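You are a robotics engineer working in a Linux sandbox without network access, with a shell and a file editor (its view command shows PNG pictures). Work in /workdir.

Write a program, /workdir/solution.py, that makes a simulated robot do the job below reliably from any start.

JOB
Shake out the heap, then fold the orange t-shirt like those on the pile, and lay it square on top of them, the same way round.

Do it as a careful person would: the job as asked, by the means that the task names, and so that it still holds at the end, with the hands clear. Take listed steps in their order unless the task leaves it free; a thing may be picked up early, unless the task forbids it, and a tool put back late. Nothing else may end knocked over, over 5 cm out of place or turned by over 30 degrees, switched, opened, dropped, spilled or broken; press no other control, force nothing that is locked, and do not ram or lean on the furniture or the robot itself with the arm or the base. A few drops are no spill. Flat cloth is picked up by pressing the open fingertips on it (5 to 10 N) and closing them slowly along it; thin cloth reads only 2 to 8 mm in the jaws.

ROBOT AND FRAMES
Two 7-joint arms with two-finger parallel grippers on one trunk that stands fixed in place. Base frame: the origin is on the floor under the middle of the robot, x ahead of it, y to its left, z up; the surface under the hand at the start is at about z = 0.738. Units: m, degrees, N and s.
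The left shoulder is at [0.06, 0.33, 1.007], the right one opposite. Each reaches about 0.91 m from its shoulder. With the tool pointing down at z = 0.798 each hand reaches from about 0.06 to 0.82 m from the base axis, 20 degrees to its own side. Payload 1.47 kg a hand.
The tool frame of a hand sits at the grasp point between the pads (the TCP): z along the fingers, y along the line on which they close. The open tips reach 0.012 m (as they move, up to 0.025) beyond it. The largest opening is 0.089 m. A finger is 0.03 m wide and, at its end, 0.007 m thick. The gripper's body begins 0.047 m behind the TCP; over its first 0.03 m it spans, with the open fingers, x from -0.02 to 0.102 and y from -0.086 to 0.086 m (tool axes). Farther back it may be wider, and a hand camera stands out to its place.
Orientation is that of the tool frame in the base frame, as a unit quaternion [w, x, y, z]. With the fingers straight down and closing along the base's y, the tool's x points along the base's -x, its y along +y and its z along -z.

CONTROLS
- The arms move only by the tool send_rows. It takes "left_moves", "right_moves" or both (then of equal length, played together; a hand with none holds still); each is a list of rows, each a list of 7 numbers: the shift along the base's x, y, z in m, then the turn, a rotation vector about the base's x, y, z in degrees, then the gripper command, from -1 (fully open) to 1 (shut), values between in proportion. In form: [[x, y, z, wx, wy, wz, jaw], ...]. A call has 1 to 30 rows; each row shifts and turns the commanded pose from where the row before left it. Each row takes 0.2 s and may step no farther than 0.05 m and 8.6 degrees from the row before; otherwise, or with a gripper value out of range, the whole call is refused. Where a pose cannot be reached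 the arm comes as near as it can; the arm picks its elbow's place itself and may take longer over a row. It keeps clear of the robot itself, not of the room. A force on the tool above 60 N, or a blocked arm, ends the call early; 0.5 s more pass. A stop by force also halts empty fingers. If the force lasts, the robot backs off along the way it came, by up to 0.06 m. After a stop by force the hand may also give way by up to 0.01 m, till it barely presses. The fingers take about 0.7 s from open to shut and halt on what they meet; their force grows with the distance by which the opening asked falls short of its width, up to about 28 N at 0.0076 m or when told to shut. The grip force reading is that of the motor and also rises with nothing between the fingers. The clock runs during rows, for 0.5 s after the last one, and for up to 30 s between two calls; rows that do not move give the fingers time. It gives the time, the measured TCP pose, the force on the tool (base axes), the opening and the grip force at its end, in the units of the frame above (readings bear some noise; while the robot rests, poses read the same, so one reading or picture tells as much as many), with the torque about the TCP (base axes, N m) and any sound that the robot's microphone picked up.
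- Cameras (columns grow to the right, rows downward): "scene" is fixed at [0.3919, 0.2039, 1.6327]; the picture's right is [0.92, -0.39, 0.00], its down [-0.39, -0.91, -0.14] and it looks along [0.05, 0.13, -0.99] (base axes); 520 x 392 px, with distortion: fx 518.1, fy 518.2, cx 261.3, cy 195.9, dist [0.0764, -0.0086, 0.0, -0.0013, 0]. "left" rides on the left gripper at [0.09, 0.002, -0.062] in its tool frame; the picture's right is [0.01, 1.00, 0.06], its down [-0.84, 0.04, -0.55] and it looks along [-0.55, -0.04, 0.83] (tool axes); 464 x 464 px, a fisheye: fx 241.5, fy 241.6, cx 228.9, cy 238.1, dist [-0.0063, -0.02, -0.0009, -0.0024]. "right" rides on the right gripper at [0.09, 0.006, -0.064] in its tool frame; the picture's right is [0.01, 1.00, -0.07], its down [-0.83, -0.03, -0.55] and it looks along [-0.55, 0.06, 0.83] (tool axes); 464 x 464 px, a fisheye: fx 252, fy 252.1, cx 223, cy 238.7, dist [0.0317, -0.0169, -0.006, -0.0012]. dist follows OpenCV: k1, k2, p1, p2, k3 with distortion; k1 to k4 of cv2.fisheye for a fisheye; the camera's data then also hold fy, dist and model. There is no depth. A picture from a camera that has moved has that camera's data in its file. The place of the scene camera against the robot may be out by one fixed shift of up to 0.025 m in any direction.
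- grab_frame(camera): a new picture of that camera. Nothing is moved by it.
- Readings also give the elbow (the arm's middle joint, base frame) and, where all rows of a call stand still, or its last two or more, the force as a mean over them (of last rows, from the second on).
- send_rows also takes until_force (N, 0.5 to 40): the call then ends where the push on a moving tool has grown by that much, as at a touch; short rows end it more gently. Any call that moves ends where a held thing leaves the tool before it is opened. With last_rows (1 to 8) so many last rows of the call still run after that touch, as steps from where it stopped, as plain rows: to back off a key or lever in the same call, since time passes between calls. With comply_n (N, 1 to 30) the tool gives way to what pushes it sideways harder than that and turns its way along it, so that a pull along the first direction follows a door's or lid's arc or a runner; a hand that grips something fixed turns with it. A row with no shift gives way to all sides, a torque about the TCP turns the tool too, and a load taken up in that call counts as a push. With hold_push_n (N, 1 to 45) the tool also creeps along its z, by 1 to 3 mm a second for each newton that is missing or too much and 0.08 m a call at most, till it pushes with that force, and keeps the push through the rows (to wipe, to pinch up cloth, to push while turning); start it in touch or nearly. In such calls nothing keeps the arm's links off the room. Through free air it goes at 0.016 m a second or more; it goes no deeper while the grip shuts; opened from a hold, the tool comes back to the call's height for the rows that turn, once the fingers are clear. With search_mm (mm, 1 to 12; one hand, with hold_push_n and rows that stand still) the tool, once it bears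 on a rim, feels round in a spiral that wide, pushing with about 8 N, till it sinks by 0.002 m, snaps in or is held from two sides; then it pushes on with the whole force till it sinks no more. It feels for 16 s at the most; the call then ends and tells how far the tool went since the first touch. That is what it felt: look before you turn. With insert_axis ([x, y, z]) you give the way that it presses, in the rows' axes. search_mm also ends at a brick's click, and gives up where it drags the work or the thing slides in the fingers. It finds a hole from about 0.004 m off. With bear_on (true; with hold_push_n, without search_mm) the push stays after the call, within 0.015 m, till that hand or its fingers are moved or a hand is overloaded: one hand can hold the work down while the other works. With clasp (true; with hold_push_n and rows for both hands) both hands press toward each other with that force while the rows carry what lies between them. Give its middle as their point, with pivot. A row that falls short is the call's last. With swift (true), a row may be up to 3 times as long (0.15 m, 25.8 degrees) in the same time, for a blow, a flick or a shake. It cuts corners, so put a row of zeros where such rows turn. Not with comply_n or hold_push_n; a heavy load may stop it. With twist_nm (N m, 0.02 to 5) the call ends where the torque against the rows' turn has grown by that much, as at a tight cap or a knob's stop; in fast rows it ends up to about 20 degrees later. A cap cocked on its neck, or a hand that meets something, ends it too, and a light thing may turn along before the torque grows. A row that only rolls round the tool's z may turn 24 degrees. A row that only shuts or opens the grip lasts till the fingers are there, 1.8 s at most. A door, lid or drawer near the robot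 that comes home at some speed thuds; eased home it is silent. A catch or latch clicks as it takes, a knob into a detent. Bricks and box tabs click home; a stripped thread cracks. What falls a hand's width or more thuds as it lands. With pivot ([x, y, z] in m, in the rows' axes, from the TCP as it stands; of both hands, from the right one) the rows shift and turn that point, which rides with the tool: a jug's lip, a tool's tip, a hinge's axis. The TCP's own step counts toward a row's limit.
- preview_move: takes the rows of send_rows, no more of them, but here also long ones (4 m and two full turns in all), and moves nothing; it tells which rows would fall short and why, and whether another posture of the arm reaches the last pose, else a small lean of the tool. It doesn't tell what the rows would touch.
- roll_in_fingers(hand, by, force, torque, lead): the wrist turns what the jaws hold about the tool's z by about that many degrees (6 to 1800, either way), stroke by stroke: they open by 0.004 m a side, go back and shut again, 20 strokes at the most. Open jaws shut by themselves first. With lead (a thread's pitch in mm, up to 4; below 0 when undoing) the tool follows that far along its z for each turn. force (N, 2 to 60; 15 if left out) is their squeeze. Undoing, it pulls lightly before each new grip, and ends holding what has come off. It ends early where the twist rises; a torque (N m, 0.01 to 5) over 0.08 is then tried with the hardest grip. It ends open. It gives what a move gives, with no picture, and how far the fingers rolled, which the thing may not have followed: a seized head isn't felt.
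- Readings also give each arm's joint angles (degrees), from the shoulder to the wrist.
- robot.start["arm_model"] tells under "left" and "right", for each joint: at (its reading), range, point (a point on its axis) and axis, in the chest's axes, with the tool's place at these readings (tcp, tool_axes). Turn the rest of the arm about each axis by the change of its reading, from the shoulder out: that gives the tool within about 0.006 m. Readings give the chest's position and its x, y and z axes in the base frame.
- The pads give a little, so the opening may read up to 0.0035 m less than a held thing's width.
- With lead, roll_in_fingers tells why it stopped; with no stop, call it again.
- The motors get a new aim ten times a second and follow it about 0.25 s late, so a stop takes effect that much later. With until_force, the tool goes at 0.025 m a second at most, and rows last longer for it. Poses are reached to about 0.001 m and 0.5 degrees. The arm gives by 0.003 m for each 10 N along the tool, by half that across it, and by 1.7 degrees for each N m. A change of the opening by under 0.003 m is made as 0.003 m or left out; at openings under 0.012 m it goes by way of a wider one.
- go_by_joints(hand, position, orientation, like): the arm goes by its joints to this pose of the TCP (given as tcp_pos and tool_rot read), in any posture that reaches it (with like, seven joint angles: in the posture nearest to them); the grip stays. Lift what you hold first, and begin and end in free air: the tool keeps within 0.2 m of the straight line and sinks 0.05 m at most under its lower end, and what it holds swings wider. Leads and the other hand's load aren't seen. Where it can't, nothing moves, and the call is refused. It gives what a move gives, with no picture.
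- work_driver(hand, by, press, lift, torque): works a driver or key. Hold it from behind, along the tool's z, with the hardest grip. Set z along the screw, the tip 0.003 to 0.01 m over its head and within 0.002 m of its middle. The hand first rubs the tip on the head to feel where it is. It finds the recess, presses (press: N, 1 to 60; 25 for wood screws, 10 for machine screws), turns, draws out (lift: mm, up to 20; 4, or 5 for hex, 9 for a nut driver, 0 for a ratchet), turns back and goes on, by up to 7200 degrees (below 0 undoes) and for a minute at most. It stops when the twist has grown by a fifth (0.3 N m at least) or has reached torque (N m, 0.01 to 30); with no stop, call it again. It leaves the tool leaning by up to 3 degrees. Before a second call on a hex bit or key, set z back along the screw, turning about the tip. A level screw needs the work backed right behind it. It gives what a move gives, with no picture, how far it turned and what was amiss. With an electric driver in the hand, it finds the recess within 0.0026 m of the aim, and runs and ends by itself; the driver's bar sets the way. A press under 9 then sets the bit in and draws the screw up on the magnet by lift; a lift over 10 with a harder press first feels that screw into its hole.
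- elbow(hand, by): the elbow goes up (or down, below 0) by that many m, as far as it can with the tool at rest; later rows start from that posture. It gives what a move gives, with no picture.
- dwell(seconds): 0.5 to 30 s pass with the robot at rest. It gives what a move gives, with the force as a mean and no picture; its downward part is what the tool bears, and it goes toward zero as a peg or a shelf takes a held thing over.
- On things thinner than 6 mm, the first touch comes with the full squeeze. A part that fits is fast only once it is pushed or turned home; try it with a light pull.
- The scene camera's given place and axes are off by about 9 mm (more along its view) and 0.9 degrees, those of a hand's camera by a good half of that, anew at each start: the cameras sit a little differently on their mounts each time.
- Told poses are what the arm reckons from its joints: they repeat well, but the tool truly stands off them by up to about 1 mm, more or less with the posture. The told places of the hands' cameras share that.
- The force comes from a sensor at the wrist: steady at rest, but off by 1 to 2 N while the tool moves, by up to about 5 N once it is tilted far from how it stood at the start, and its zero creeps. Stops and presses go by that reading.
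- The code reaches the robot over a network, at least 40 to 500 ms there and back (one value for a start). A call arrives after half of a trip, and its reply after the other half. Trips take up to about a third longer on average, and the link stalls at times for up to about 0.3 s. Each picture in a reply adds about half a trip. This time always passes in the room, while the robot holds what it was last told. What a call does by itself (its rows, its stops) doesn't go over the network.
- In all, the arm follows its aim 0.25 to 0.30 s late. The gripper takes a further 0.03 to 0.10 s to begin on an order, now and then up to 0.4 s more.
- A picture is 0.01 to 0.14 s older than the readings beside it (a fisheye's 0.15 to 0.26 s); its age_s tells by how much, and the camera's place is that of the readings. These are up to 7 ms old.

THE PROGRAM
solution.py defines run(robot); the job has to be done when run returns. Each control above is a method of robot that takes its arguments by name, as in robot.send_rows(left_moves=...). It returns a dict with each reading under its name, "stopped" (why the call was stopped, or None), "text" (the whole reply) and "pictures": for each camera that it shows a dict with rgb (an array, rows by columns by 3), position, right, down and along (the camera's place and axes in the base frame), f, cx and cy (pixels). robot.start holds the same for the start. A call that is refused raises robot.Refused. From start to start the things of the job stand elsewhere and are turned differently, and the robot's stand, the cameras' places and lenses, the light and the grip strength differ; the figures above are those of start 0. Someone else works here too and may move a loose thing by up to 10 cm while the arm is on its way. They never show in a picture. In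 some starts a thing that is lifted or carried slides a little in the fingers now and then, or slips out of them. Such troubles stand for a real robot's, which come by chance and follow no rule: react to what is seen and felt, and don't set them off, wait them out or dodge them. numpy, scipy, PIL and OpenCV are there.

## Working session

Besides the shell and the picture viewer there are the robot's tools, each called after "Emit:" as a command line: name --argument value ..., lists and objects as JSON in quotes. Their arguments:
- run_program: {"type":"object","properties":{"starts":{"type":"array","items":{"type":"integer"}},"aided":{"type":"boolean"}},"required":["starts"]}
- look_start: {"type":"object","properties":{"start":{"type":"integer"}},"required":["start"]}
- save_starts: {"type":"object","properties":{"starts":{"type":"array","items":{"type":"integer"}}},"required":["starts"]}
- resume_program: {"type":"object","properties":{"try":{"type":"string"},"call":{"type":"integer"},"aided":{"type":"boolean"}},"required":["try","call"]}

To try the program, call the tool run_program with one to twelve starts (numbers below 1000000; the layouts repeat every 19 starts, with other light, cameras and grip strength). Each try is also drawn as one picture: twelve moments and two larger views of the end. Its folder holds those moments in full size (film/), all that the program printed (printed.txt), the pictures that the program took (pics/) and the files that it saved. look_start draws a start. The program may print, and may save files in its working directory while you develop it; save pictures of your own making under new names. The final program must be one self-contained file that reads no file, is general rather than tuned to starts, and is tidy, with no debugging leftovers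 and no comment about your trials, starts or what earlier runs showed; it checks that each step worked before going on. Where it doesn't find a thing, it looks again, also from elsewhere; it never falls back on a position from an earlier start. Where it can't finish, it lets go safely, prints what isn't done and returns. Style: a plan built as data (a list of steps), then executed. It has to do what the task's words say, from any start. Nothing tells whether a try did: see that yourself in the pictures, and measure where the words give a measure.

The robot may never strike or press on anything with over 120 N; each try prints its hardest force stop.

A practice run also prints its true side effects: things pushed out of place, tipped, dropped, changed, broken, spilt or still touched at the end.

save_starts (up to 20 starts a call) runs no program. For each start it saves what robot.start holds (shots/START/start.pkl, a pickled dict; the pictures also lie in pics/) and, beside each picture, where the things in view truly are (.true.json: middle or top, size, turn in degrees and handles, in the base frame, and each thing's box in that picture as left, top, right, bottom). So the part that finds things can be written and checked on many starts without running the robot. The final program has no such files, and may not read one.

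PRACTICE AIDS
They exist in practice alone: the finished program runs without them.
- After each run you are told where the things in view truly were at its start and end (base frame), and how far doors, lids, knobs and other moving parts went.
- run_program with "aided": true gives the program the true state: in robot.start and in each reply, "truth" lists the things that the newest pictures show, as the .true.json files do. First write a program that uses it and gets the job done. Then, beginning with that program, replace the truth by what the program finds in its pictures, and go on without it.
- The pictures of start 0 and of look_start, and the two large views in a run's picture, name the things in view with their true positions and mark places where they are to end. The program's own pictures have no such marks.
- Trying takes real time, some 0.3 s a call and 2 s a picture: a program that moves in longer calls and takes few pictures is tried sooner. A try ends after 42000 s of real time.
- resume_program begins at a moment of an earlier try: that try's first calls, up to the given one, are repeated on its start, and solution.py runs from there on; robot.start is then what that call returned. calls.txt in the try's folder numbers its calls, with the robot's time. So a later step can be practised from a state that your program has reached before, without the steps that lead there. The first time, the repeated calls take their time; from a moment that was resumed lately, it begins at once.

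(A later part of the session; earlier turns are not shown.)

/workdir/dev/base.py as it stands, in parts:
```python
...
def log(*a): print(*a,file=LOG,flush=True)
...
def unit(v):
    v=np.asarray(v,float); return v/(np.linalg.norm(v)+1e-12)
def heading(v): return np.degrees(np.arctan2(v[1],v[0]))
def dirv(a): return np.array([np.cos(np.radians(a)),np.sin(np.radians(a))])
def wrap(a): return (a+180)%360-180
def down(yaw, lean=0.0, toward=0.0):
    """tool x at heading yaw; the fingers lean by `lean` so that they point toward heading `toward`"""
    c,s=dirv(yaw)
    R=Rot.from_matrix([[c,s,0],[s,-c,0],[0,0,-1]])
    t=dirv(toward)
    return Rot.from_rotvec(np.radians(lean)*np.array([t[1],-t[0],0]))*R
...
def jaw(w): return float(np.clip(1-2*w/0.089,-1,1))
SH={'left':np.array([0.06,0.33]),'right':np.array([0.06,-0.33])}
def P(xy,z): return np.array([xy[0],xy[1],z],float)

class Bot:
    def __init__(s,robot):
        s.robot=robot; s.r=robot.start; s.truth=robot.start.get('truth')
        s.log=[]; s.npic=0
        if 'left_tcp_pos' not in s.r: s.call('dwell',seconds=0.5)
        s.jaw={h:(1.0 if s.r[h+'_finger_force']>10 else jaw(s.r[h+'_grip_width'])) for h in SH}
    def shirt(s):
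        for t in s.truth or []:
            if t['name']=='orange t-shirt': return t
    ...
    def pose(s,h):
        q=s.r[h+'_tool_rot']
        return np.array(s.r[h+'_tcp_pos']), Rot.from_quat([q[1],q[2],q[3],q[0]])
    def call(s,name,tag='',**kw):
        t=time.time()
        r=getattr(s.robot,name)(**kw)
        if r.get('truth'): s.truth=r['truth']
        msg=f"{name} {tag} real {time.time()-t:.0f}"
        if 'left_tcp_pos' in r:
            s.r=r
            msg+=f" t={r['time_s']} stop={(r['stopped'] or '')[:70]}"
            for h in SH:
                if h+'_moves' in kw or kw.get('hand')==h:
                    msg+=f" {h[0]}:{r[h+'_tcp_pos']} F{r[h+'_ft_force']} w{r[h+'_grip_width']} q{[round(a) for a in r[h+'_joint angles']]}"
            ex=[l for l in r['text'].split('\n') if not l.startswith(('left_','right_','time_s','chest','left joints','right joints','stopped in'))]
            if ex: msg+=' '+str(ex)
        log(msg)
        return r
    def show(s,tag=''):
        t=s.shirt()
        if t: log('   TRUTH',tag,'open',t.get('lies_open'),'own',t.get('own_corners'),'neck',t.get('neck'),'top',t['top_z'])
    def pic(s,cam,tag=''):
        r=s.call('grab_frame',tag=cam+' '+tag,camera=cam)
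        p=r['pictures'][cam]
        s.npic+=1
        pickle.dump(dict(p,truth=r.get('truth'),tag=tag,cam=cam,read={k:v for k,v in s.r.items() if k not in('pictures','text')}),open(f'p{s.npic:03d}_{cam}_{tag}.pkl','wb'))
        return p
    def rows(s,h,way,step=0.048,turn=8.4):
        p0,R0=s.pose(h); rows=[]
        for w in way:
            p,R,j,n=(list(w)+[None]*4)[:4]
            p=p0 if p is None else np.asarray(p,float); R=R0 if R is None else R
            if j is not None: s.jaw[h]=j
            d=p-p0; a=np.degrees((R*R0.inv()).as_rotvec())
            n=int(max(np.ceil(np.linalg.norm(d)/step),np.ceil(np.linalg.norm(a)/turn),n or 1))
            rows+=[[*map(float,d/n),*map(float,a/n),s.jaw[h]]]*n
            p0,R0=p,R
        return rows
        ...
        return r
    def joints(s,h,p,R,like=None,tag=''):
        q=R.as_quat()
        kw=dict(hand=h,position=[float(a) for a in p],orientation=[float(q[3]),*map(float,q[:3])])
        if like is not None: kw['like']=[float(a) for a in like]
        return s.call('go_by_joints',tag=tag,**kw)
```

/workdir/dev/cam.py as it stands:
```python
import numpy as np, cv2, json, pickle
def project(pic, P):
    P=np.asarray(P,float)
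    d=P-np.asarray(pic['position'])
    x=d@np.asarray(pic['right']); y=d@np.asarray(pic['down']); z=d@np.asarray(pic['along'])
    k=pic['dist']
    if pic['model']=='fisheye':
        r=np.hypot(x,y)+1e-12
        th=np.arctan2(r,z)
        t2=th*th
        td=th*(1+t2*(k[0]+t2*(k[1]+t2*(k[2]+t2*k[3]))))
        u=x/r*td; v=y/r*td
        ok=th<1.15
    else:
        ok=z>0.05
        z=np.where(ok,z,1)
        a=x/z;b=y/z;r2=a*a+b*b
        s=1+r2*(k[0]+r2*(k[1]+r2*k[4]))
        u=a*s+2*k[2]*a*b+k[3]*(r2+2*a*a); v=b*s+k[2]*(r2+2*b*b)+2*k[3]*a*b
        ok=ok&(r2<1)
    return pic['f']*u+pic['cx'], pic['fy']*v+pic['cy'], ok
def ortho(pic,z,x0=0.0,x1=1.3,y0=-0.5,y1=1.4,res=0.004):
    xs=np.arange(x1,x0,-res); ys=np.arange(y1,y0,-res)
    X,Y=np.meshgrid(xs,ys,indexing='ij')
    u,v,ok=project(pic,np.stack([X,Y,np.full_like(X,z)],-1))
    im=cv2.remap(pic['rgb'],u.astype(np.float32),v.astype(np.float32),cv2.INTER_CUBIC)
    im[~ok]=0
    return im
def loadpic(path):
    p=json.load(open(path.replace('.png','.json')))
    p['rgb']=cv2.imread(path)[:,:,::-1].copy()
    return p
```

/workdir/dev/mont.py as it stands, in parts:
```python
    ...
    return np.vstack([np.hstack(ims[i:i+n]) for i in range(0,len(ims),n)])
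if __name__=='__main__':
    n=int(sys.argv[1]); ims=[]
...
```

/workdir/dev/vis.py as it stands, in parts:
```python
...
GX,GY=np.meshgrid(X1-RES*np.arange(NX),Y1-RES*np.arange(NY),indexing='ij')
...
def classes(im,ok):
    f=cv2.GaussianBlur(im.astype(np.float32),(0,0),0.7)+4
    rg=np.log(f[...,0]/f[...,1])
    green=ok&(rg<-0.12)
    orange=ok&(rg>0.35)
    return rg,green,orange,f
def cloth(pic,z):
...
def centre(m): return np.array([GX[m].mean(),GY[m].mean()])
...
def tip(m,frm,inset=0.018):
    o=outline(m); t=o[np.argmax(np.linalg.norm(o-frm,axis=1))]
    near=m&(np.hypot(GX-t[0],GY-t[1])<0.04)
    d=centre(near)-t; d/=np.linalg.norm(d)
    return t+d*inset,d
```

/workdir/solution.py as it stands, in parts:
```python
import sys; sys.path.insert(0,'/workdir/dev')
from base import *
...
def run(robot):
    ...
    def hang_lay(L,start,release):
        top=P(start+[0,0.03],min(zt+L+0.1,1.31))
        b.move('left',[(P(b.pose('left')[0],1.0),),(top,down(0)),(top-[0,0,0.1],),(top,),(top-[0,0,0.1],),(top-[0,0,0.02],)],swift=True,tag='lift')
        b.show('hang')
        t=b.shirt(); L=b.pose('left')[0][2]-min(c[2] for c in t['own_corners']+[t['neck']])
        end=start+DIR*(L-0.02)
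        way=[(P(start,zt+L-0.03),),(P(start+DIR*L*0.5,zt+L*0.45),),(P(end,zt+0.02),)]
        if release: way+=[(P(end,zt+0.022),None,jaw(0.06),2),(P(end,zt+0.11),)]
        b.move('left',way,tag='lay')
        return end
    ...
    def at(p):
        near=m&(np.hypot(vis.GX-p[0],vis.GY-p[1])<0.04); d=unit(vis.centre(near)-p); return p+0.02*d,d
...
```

View /tmp/m.png

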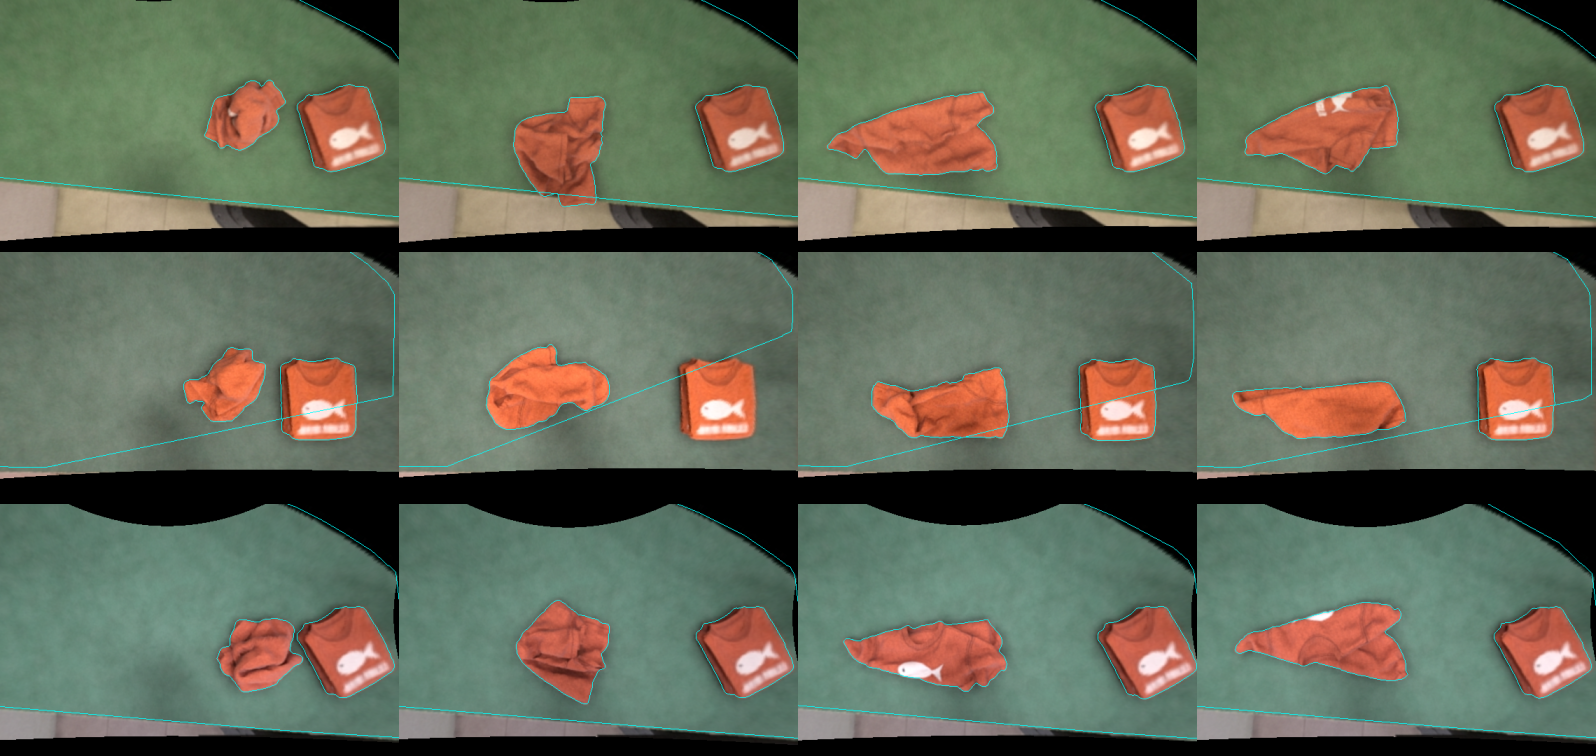

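```bash
cd /workdir && python3 - <<'EOF'
s=open('dev/vis.py').read()
s=s.replace("""    green=ok&(rg<-0.12)
    orange=ok&(rg>0.35)
""","""    mid=ok&(GX>0.33)&(GX<0.85)&(GY>0)&(GY<1.0)&(rg<0.2)&(f[...,1]>25)
    rg=rg-np.median(rg[mid])-0.33
    green=ok&(rg<-0.15)
    orange=ok&(rg>0.35)
""")
open('dev/vis.py','w').write(s)
EOF
cat > dev/mock.py <<'EOF'
"""kinematic stand-in: catches crashes, refusals, reach and joint limit trouble"""
import sys,pickle,glob,numpy as np,os,json
sys.path.insert(0,'/workdir/dev')
from scipy.spatial.transform import Rotation as Rot
def rot(a,t):
    K=np.array([[0,-a[2],a[1]],[a[2],0,-a[0]],[-a[1],a[0],0]]); return np.eye(3)+np.sin(t)*K+(1-np.cos(t))*K@K
class Arm:
    def __init__(s,m):
        s.at=np.radians(m['at']); s.rng=np.radians(m['range']); s.pt=np.array(m['point'])+[0,0,1.007]; s.ax=np.array(m['axis']); s.ax/=np.linalg.norm(s.ax,axis=1)[:,None]
        s.tcp=np.array(m['tcp'])+[0,0,1.007]; s.R=Rot.from_matrix(np.array(m['tool_axes']).T).as_matrix(); s.q=s.at.copy()
    def fk(s,q):
        R=np.eye(3); t=np.zeros(3); pts=[];axs=[]
        for i in range(7):
            pts.append(R@s.pt[i]+t); axs.append(R@s.ax[i])
            Q=rot(s.ax[i],q[i]-s.at[i]); t=t+R@(s.pt[i]-Q@s.pt[i]); R=R@Q
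        return R@s.tcp+t,R@s.R,np.array(pts),np.array(axs)
    def ik(s,p,R,it=25):
        q=s.q.copy()
        for _ in range(it):
            pp,RR,pts,axs=s.fk(q)
            e=np.r_[p-pp,0.3*Rot.from_matrix(R@RR.T).as_rotvec()]
            if np.linalg.norm(e)<1e-4: break
            J=np.vstack([np.cross(axs,pp-pts).T,0.3*axs.T])
            dq=J.T@np.linalg.solve(J@J.T+2e-4*np.eye(6),e)
            q=np.clip(q+dq*min(1,0.3/np.abs(dq).max()),s.rng[:,0],s.rng[:,1])
        s.q=q; return np.linalg.norm(e)
class Mock:
    class Refused(Exception): pass
    def __init__(s,n,pics=None,out=sys.stdout):
        s.start=pickle.load(open(f'/workdir/shots/{n}/start.pkl','rb')); s.out=out
        s.truth=s.start['truth']=json.load(open(f'/workdir/shots/{n}/pics/000_scene.true.json'))['things']
        s.z0=min(c[2] for c in s.truth[0]['own_corners'])-0.001
        s.arm={h:Arm(s.start['arm_model'][h]) for h in('left','right')}
        s.cmd={h:s.arm[h].fk(s.arm[h].q)[:2] for h in s.arm}; s.w={h:0.089 for h in s.arm}; s.t=0; s.pics=pics; s.n=0
    def reply(s,stopped=None):
        s.n+=1
        r=dict(stopped=stopped,text='',time_s=round(s.t,1),truth=s.truth,pictures={})
        for h,a in s.arm.items():
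            p,R,pts,_=a.fk(a.q); q=Rot.from_matrix(R).as_quat()
            r.update({h+'_tcp_pos':np.round(p,4).tolist(),h+'_tool_rot':[q[3],*q[:3]],h+'_ft_force':[0,0,0],h+'_mean force':[0,0,0],h+'_grip_width':round(max(s.w[h],0.004),4),h+'_finger_force':27 if s.w[h]<0.004 else 0,h+'_joint angles':np.degrees(a.q).tolist(),h+'_elbow':pts[3].tolist()})
        return r
    def send_rows(s,left_moves=None,right_moves=None,swift=False,until_force=None,**kw):
        mv={h:m for h,m in(('left',left_moves),('right',right_moves)) if m is not None}
        n={len(m) for m in mv.values()}; assert len(n)==1; n=n.pop(); assert 1<=n<=30
        json.dumps(mv); k=3 if swift else 1; s.t+=0.8; worst={}
        for i in range(n):
            s.t+=0.2
            for h,m in mv.items():
                r=np.array(m[i]); assert np.linalg.norm(r[:3])<=0.05*k+1e-9 and np.linalg.norm(r[3:6])<=8.6*k and abs(r[6])<=1,r
                p,R=s.cmd[h]; p=p+r[:3]; R=Rot.from_rotvec(np.radians(r[3:6])).as_matrix()@R
                s.w[h]=(1-r[6])*0.0445
                low=p[2]+0.0245*R[2,2]-0.015*abs(R[2,0]); hit=low<s.z0
                if hit and until_force: p[2]+=s.z0-low
                elif low<s.z0-0.003: print('MOCK: into table',s.n+1,h,p,file=s.out)
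                s.cmd[h]=(p,R); e=s.arm[h].ik(p,R)
                if e>max(0.003,worst.get(h,(0,))[0]): worst[h]=(round(e,3),np.round(p,3),np.round(np.degrees(s.arm[h].q)))
                if hit and until_force: return s.reply('force')
            if until_force and i==4 and abs(r[2])<0.001: return s.reply('force')
        if worst: print('MOCK: short',s.n+1,worst,file=s.out)
        return s.reply()
    def go_by_joints(s,hand,position,orientation,like=None):
        R=Rot.from_quat([*orientation[1:],orientation[0]]).as_matrix(); a=s.arm[hand]
        if like is not None: a.q=np.radians(like)
        s.cmd[hand]=(np.array(position),R); e=a.ik(np.array(position),R,200); s.t+=3
        if e>0.003: raise s.Refused('no')
        return s.reply()
    def dwell(s,seconds): s.t+=seconds+0.8; return s.reply()
    def grab_frame(s,camera):
        s.n+=1
        p=pickle.load(open(s.pics,'rb'))
        return dict(stopped=None,text='taken',pictures={camera:p},truth=p['truth'])
if __name__=='__main__':
    import importlib.util
    for n in sys.argv[2:]:
        os.makedirs(f'/tmp/runs/x_start{n}',exist_ok=True); os.chdir(f'/tmp/runs/x_start{n}')
        spec=importlib.util.spec_from_file_location('sol','/workdir/solution.py'); m=importlib.util.module_from_spec(spec); spec.loader.exec_module(m)
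        r=Mock(int(n)%19,sys.argv[1]); m.run(r); print(n,'ok',round(r.t))
EOF
rm -rf /tmp/runs; python3 dev/mock.py /workdir/runs/003_start1/p009_left_top3.pkl 0 1 2 3
```

```text
MOCK: short 30 {'left': (np.float64(0.017), array([0.445, 0.925, 1.013]), array([-58.,  53.,   2.,  33.,  -1.,  91.,   1.]))}
MOCK: short 49 {'left': (np.float64(0.392), array([0.42 , 0.5  , 1.143]), array([-29.,  80.,  -2.,  -3.,  14., 174.,  75.]))}
MOCK: short 50 {'left': (np.float64(0.369), array([0.42 , 0.509, 1.154]), array([-30.,  77.,  -2.,  -3.,  14., 172.,  73.]))}
MOCK: short 51 {'left': (np.float64(0.323), array([0.42 , 0.615, 1.143]), array([-42.,  75.,  -3.,  -3.,  11., 163.,  58.]))}
MOCK: short 54 {'left': (np.float64(0.924), array([0.425, 0.622, 1.022]), array([-44., 118.,  -4.,  -3.,  12., 176.,  60.]))}
MOCK: short 55 {'left': (np.float64(0.91), array([0.289, 0.622, 1.004]), array([-45., 118.,  19.,  -3.,  36., 178.,  58.]))}
MOCK: short 56 {'left': (np.float64(0.285), array([0.306, 0.632, 1.07 ]), array([-18., -53., -39., 154., 169.,  -1., 175.]))}
0 ok 88
MOCK: short 30 {'left': (np.float64(0.3), array([0.29 , 0.731, 1.154]), array([-60.,  73.,   0.,  -3.,  -0., 161.,  30.]))}
MOCK: short 31 {'left': (np.float64(0.262), array([0.291, 0.743, 1.166]), array([-61.,  69.,   0.,  -3.,  -0., 158.,  29.]))}
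MOCK: short 32 {'left': (np.float64(0.026), array([0.309, 0.852, 1.302]), array([-65.,  35.,   0.,  14.,  -0., 115.,  26.]))}
MOCK: short 35 {'right': (np.float64(0.755), array([0.54 , 0.303, 0.864]), array([ 54., 117.,  10.,  -3.,   7., 136., -37.]))}
MOCK: short 36 {'right': (np.float64(1.127), array([0.547, 0.476, 0.933]), array([ 58., 118., -11.,  -3., -17., 137., -33.]))}
MOCK: short 37 {'right': (np.float64(0.341), array([0.571, 0.584, 1.01 ]), array([  63.,   83.,    2.,   34., -169.,   75., -175.]))}
MOCK: short 38 {'right': (np.float64(1.391), array([0.489, 0.366, 1.066]), array([ -23.,   76., -100.,   -3., -153.,  -95.,  -97.]))}
MOCK: short 40 {'right': (np.float64(0.07), array([0.387, 0.458, 0.893]), array([ 75.,  82., -70.,  22., -96., -40., 159.]))}
MOCK: short 41 {'right': (np.float64(0.024), array([0.421, 0.5  , 0.817]), array([66., 96.,  6.,  8., -4., 24., -2.]))}
MOCK: short 43 {'right': (np.float64(0.017), array([0.405, 0.488, 0.776]), array([67., 89.,  1., 28.,  0., 12., -1.]))}
MOCK: short 50 {'left': (np.float64(0.013), array([0.439, 0.9  , 1.024]), array([-57.,  51.,   2.,  33.,  -2.,  95.,  10.])), 'right': (np.float64(0.682), array([0.297, 0.318, 1.15 ]), array([ 70., 100.,   0.,  -3.,  -1., 144., -21.]))}
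MOCK: short 52 {'right': (np.float64(1.105), array([0.327, 0.403, 1.352]), array([ 71.,  98.,  -0.,  31.,  -2., 172., -22.]))}
MOCK: short 55 {'right': (np.float64(0.488), array([0.619, 0.433, 1.212]), array([  48.,   55.,   20.,   19., -175.,  -57., -175.]))}
MOCK: short 56 {'right': (np.float64(0.599), array([0.417, 0.408, 0.792]), array([  70.,   79.,   -2.,   19., -175.,  -50., -175.]))}
MOCK: short 57 {'right': (np.float64(0.602), array([0.417, 0.378, 0.882]), array([  69.,   71.,   -1.,   19., -175.,  -58., -175.]))}
MOCK: short 58 {'right': (np.float64(0.624), array([0.486, 0.145, 1.059]), array([  60.,   55.,   -8.,   19., -175.,  -78., -175.]))}
1 ok 90
MOCK: short 30 {'left': (np.float64(0.028), array([0.447, 0.916, 1.025]), array([-57.,  53.,   2.,  30.,  -1.,  95.,   5.]))}
MOCK: short 50 {'left': (np.float64(0.014), array([0.44 , 0.9  , 1.025]), array([-54.,  53.,  -7.,  30.,   5.,  97.,   9.]))}
2 ok 85
MOCK: short 30 {'left': (np.float64(0.019), array([0.447, 0.928, 1.008]), array([-58.,  54.,   2.,  31.,  -2.,  91.,   1.]))}
MOCK: short 50 {'left': (np.float64(0.415), array([0.502, 0.511, 1.073]), array([-19.,  89.,   3.,  -3.,  -9., 165.,   1.]))}
MOCK: short 51 {'left': (np.float64(0.129), array([0.583, 0.119, 1.149]), array([ 23.,  64.,   3.,  -3.,  -4., 134.,  31.]))}
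MOCK: short 52 {'left': (np.float64(0.06), array([0.702, 0.108, 1.302]), array([19., 39.,  1., 17., -0., 99., 29.]))}
MOCK: short 55 {'left': (np.float64(0.038), array([0.677, 0.18 , 1.187]), array([ 14.,  45.,   0.,  17.,   0., 113.,  24.]))}
3 ok 87
```

```bash
cd /workdir && python3 - <<'EOF'
s=open('dev/mock.py').read()
s=s.replace("dq=J.T@np.linalg.solve(J@J.T+2e-4*np.eye(6),e)","dq=J.T@np.linalg.solve(J@J.T+(1e-4+0.3*np.linalg.norm(e))*np.eye(6),e)")
open('dev/mock.py','w').write(s)
s=open('dev/base.py').read()
i=s.index("    def rows(s,h,way"); j=s.index("    def joints(")
s=s[:i]+'''    def state(s,h):
        p,R=s.pose(h); M=R.as_matrix(); z=M[:,2]
        lean=np.degrees(np.arccos(np.clip(-z[2],-1,1)))
        up=Rot.from_rotvec(np.radians(lean)*unit([-z[1],z[0],0]))
        az=heading(p[:2]-SH[h])
        return np.r_[p,az+wrap(heading(up.apply(M[:,0]))-az),lean]
    def go(s,tag='',left=None,right=None,**kw):
        """ways: lists of W(...)"""
        step,turn=(0.145,25) if kw.get('swift') else (0.048,8.4)
        ways={h:w for h,w in(('left',left),('right',right)) if w}
        cur={h:s.state(h) for h in ways}; last={h:s.pose(h) for h in ways}; rows={h:[] for h in ways}
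        for seg in zip(*ways.values()):
            goal={}
            for h,w in zip(ways,seg):
                g=cur[h].copy()
                if w['p'] is not None: g[:3]=w['p']
                if w['by'] is not None: g[:3]+=w['by']
                if w['yaw'] is not None: g[3]=w['yaw']
                if w['lean'] is not None: g[4]=w['lean']
                if w['w'] is not None: s.jaw[h]=jaw(w['w'])
                goal[h]=g
            n=max(w['n'] for w in seg)
            while True:
                new={}; ends={}
                for h in ways:
                    ps=[last[h]]+[tool_pose(h,cur[h]+(goal[h]-cur[h])*(i+1)/n) for i in range(n)]
                    new[h]=np.array([[*(q[0]-p[0]),*np.degrees((q[1]*p[1].inv()).as_rotvec()),s.jaw[h]] for p,q in zip(ps,ps[1:])]); ends[h]=ps[-1]
                over=max(max(np.linalg.norm(r[:,:3],axis=1).max()/step,np.linalg.norm(r[:,3:6],axis=1).max()/turn) for r in new.values())
                if over<=1: break
                n=max(n+1,int(n*over*0.95))
                if n>200: raise RuntimeError('rows')
            for h in ways: rows[h]+=new[h].tolist()
            cur,last=goal,ends
        for i in range(0,len(next(iter(rows.values()))),30):
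            r=s.call('send_rows',tag=tag,**{h+'_moves':rows[h][i:i+30] for h in ways},**kw)
            if r['stopped']: break
        return r
'''+s[j:]
s=s.replace("class Bot:",'''def W(p=None,yaw=None,lean=None,w=None,n=1,by=None): return dict(p=p,yaw=yaw,lean=lean,w=w,n=n,by=by)
LEANS=np.arange(0,80,0.5)
def wrist_out(h,p):
    s,c=np.sin(np.radians(LEANS)),np.cos(np.radians(LEANS))
    return np.hypot(np.linalg.norm(p[:2]-SH[h])-0.247*s-0.076*c,p[2]+0.247*c-0.076*s-1.007)
def lean_for(h,p):
    over=np.maximum(wrist_out(h,p)-0.612,0)
    return LEANS[np.argmin(over**2+LEANS*4e-5)]
def tool_pose(h,g):
    p=np.array(g[:3]); az=heading(p[:2]-SH[h])
    lean=max(g[4],lean_for(h,p))
    over=np.interp(lean,LEANS,wrist_out(h,p))-0.638
    if over>0: p[:2]-=over*dirv(az)
    return p,down(az+np.clip(g[3]-az,-165,165),lean,az)

class Bot:''')
open('dev/base.py','w').write(s)
EOF
cat > solution.py <<'EOF'
import sys; sys.path.insert(0,'/workdir/dev')
from base import *
import vis

def run(robot):
    b=Bot(robot)
    N=int(os.getcwd().split('start')[-1].split('_')[0])
    log('wall',time.time())
    VIEW=W([0.44,0.58,1.2],15,15,0.089)
    RPARK=W([0.36,0.10,1.05],60,35,0.089)
    b.joints('left',*tool_pose('left',[0.44,0.58,1.2,15,15]),like=[-36,0,0,80,0,70,-36])
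    b.joints('right',*tool_pose('right',[0.36,0.1,1.05,60,35]),like=[55,0,0,100,0,50,0])
    pile=np.array(b.pile()['centre'][:2])
    b.go(left=[W([0.42,0.65,0.79],0,0,0.04)])
    b.go('touch',left=[W([0.42,0.65,0.73],lean=0,n=10)],until_force=4)
    zt=b.pose('left')[0][2]; z0=zt-0.0245
    def shirt(cam,tag):
        im,ms,_=vis.cloth(b.pic(cam,tag),z0+0.005); b.show(tag)
        ms=[m for m in ms if np.linalg.norm(vis.centre(m)-pile)>0.1] or ms
        return max(ms,key=np.sum)
    t=b.shirt(); c=t['centre']
    b.go(left=[W([0.42,0.65,0.92],w=0.06),W(P(c,0.92),lean=0)])
    b.go('grab',left=[W(P(c,t['top_z']-0.018)),W(P(c,t['top_z']-0.022),w=0,n=4)])
    START=np.array([0.42,max(pile[1]+0.16,0.27)]); DIR=dirv(80)
    def hang_lay(L,start,release):
        top=P(start+[0,0.03],min(zt+L+0.1,1.31))
        b.go('lift',left=[W(by=[0,0,0.2]),W(top,0,0),W(top-[0,0,0.1]),W(top),W(top-[0,0,0.1]),W(top-[0,0,0.02])],swift=True)
        b.show('hang')
        t=b.shirt(); L=b.pose('left')[0][2]-min(c[2] for c in t['own_corners']+[t['neck']])
        end=start+DIR*(L-0.02)
        way=[W(P(start,zt+L-0.03),lean=0),W(P(start+DIR*L*0.5,zt+L*0.45)),W(P(end,zt+0.02))]
        if release: way+=[W(by=[0,0,0.002],w=0.06,n=2),W(P(end,zt+0.11))]
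        b.go('lay',left=way)
        return end
    def pinch(h,q,d):
        az=heading(q-SH[h]); lean=lean_for(h,P(q,zt))
        yaw=az if lean>3 else az+(heading(d)-az+90)%180-90
        log('pinch',h,q,'lean',lean)
        b.go('over',**{h:[W(P(q,zt+0.12),yaw,lean,0.04),W(P(q,zt+0.045))]},swift=True)
        b.go('near',**{h:[W(P(q,zt+0.014),yaw,lean)]})
        b.go('touch',**{h:[W(P(q,zt-0.01),n=4)]},until_force=5)
        b.go('pinch',**{h:[W(by=[0.0003,0,0],w=w) for w in (0.03,0.02,0.01,0,0)]},hold_push_n=6)
        b.pic(h,'pinch')
    g=hang_lay(0.3,START+[0.08,0.1],True)
    b.go('view',left=[VIEW],swift=True)
    q,d=vis.tip(shirt('left','top1'),g)
    pinch('left',q,d)
    g=hang_lay(0.5,START,True)
    b.go('view',left=[VIEW],swift=True)
    m=shirt('left','top2')
    q,d=vis.tip(m,g); q2,d2=vis.tip(m,q)
    def spread(qr,dr,ql,dl,span,variant,tag):
        pinch('right',qr,dr); pinch('left',ql,dl)
        yr=max(pile[1]+0.16,0.24)
        line,trail,r_end={0:(90,0,[0.28,yr]),1:(90,0,[0.29,yr]),2:(125,35,[0.52,yr]),3:(10,100,[0.28,yr+0.03])}[variant]
        u=dirv(line); w=dirv(trail); r_end=np.array(r_end)
        def hands(s,z,span):
            pr=P(r_end+w*s,zt+z); pl=pr+P(u*span,0)
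            return W(pl,line if line<100 else line-180,0),W(pr,line,30)
        def go(tag,seq,span,**kw):
            hs=[hands(*s,span) for s in seq]
            return b.go(tag,[h[0] for h in hs],[h[1] for h in hs],**kw)
        s0={0:0.15,1:0.0,2:-0.22,3:-0.15}[variant]
        H=0.36
        hl,hr=hands(s0,H,span-0.03)
        gap=unit(b.pose('left')[0]-b.pose('right')[0])*0.03
        b.go('lift2',[W(by=[0,0,0.25]-gap),hl],[W(by=[0,0,0.25]),hr],swift=True)
        b.go('stretch',left=[W(by=P(u*0.11,0),n=11)],until_force=3.5)
        span=np.linalg.norm(b.pose('left')[0]-b.pose('right')[0])-0.015; log('span',span); b.show('stretched')
        go('shake',[(s0,H+0.1),(s0,H),(s0,H+0.1),(s0,H)],span,swift=True); b.show('shaken')
        b.pic('right','held'); b.pic('scene','held')
        if variant==0: go('lay2',[(0.31,0.32),(0.17,0.15),(0,0.015)],span)
        else:
            go('fling',[(s0+0.14,H),(s0+0.28,H-0.02),(s0+0.28,H-0.15),(s0+0.25,H-0.28),(s0+0.22,0.04)],span,swift=True); b.show('flung')
            go('drag',[(-0.01,0.015)],span)
        b.go('release',[W(by=[0,0,0.002],w=0.05,n=2),W(by=[0,0,0.09])],[W(by=[0,0,0.002],w=0.05,n=2),W(by=[0,-0.03,0.09])])
        b.go('view',[VIEW],[RPARK],swift=True)
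        return shirt('left',tag)
    m=spread(q,d,q2,d2,np.linalg.norm(q-q2),N%4,'top3')
    own=np.array(b.shirt()['own_corners'])[:,:2]
    i=int(np.argmin(np.linalg.norm(own-SH['right'],axis=1)))
    j={0:2,1:3,2:3,3:2}[i]
    def at(p):
        near=m&(np.hypot(vis.GX-p[0],vis.GY-p[1])<0.04); d=unit(vis.centre(near)-p); return p+0.02*d,d
    log('second',i,j)
    m=spread(*at(own[i]),*at(own[j]),0.41 if i>1 else 0.29,N%4,'top4')
    log('wall',time.time())
EOF
rm -rf /tmp/runs; time python3 dev/mock.py /workdir/runs/003_start1/p009_left_top3.pkl 0 1 2 3; grep TRUTH runs/003_start*/printed.txt | grep hang | cut -c1-200
```

```text
0 ok 85
1 ok 84
2 ok 84
3 ok 86
runs/003_start0/printed.txt:   TRUTH hang open 0.16 own [[0.386, 0.385, 1.157], [0.427, 0.422, 1.191], [0.561, 0.391, 1.066], [0.352, 0.41, 1.068]] neck [0.463, 0.43, 1.064] top 1.329
runs/003_start0/printed.txt:   TRUTH hang open 0.14 own [[0.567, 0.436, 0.986], [0.408, 0.437, 0.827], [0.517, 0.371, 0.873], [0.43, 0.42, 1.304]] neck [0.43, 0.38, 1.109] top 1.315
runs/003_start0/printed.txt:   TRUTH hang open 0.15 own [[0.471, 0.416, 1.072], [0.437, 0.43, 1.293], [0.393, 0.453, 0.991], [0.455, 0.496, 0.858]] neck [0.51, 0.361, 0.906] top 1.312
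runs/003_start1/printed.txt:   TRUTH hang open 0.12 own [[0.492, 0.37, 0.985], [0.519, 0.443, 1.014], [0.407, 0.445, 1.116], [0.543, 0.39, 1.135]] neck [0.445, 0.439, 1.267] top 1.32
runs/003_start1/printed.txt:   TRUTH hang open 0.11 own [[0.48, 0.426, 1.295], [0.458, 0.41, 1.269], [0.425, 0.343, 0.949], [0.5, 0.457, 1.035]] neck [0.385, 0.498, 0.936] top 1.314
runs/003_start1/printed.txt:   TRUTH hang open 0.11 own [[0.377, 0.398, 0.837], [0.489, 0.457, 1.001], [0.462, 0.421, 1.305], [0.427, 0.456, 0.887]] neck [0.46, 0.375, 1.101] top 1.32
runs/003_start2/printed.txt:   TRUTH hang open 0.17 own [[0.504, 0.414, 1.138], [0.47, 0.425, 1.165], [0.429, 0.38, 1.085], [0.506, 0.464, 1.063]] neck [0.337, 0.42, 1.11] top 1.323
runs/003_start2/printed.txt:   TRUTH hang open 0.14 own [[0.393, 0.488, 1.011], [0.445, 0.433, 0.863], [0.369, 0.384, 0.881], [0.479, 0.419, 1.299]] neck [0.474, 0.367, 1.097] top 1.311
runs/003_start2/printed.txt:   TRUTH hang open 0.12 own [[0.445, 0.356, 0.848], [0.455, 0.51, 0.997], [0.422, 0.417, 1.303], [0.523, 0.429, 0.868]] neck [0.465, 0.344, 1.101] top 1.314
real	0m3.018s
user	0m2.988s
sys	0m0.252s
```

```bash
cd /workdir && cat >> dev/cam.py <<'EOF'
def rays(pic,uv):
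    uv=np.asarray(uv,float).reshape(-1,1,2)
    K=np.array([[pic['f'],0,pic['cx']],[0,pic['fy'],pic['cy']],[0,0,1.]])
    n=(cv2.fisheye.undistortPoints(uv,K,np.array(pic['dist'],float)) if pic['model']=='fisheye' else cv2.undistortPoints(uv,K,np.array(pic['dist'],float)))[:,0]
    d=n[:,:1]*np.asarray(pic['right'])+n[:,1:]*np.asarray(pic['down'])+np.asarray(pic['along'])
    return d/np.linalg.norm(d,axis=1)[:,None]
EOF
python3 - <<'EOF'
import sys; sys.path.insert(0,'/workdir/dev')
from cam import *
for s,pts in ((0,[(329,243),(295,92),(328,116),(190,245)]),(1,[(316,697-464),(289,568-464),(320,585-464),(185,700-464)])):
    p=pickle.load(open(f'/workdir/runs/003_start{s}/p005_right_hang2.pkl','rb'))
    d=rays(p,pts); o=p['position']
    c=o+d[0]*(0.745-o[2])/d[0][2]; print('corner',c, o+d[3]*(0.745-o[2])/d[3][2])
    for k in d[1:3]: print(o+k*(c[1]-o[1])/k[1])
EOF
```

```text
corner [1.17592153 1.14741061 0.745     ] [0.39286655 1.24015126 0.745     ]
[0.95199842 1.14741061 1.5689083 ]
[1.14537402 1.14741061 1.45740786]
corner [0.91567864 1.266552   0.745     ] [0.05155926 1.50495583 0.745     ]
[0.7943742  1.266552   1.54633815]
[0.98185162 1.266552   1.43966138]
```

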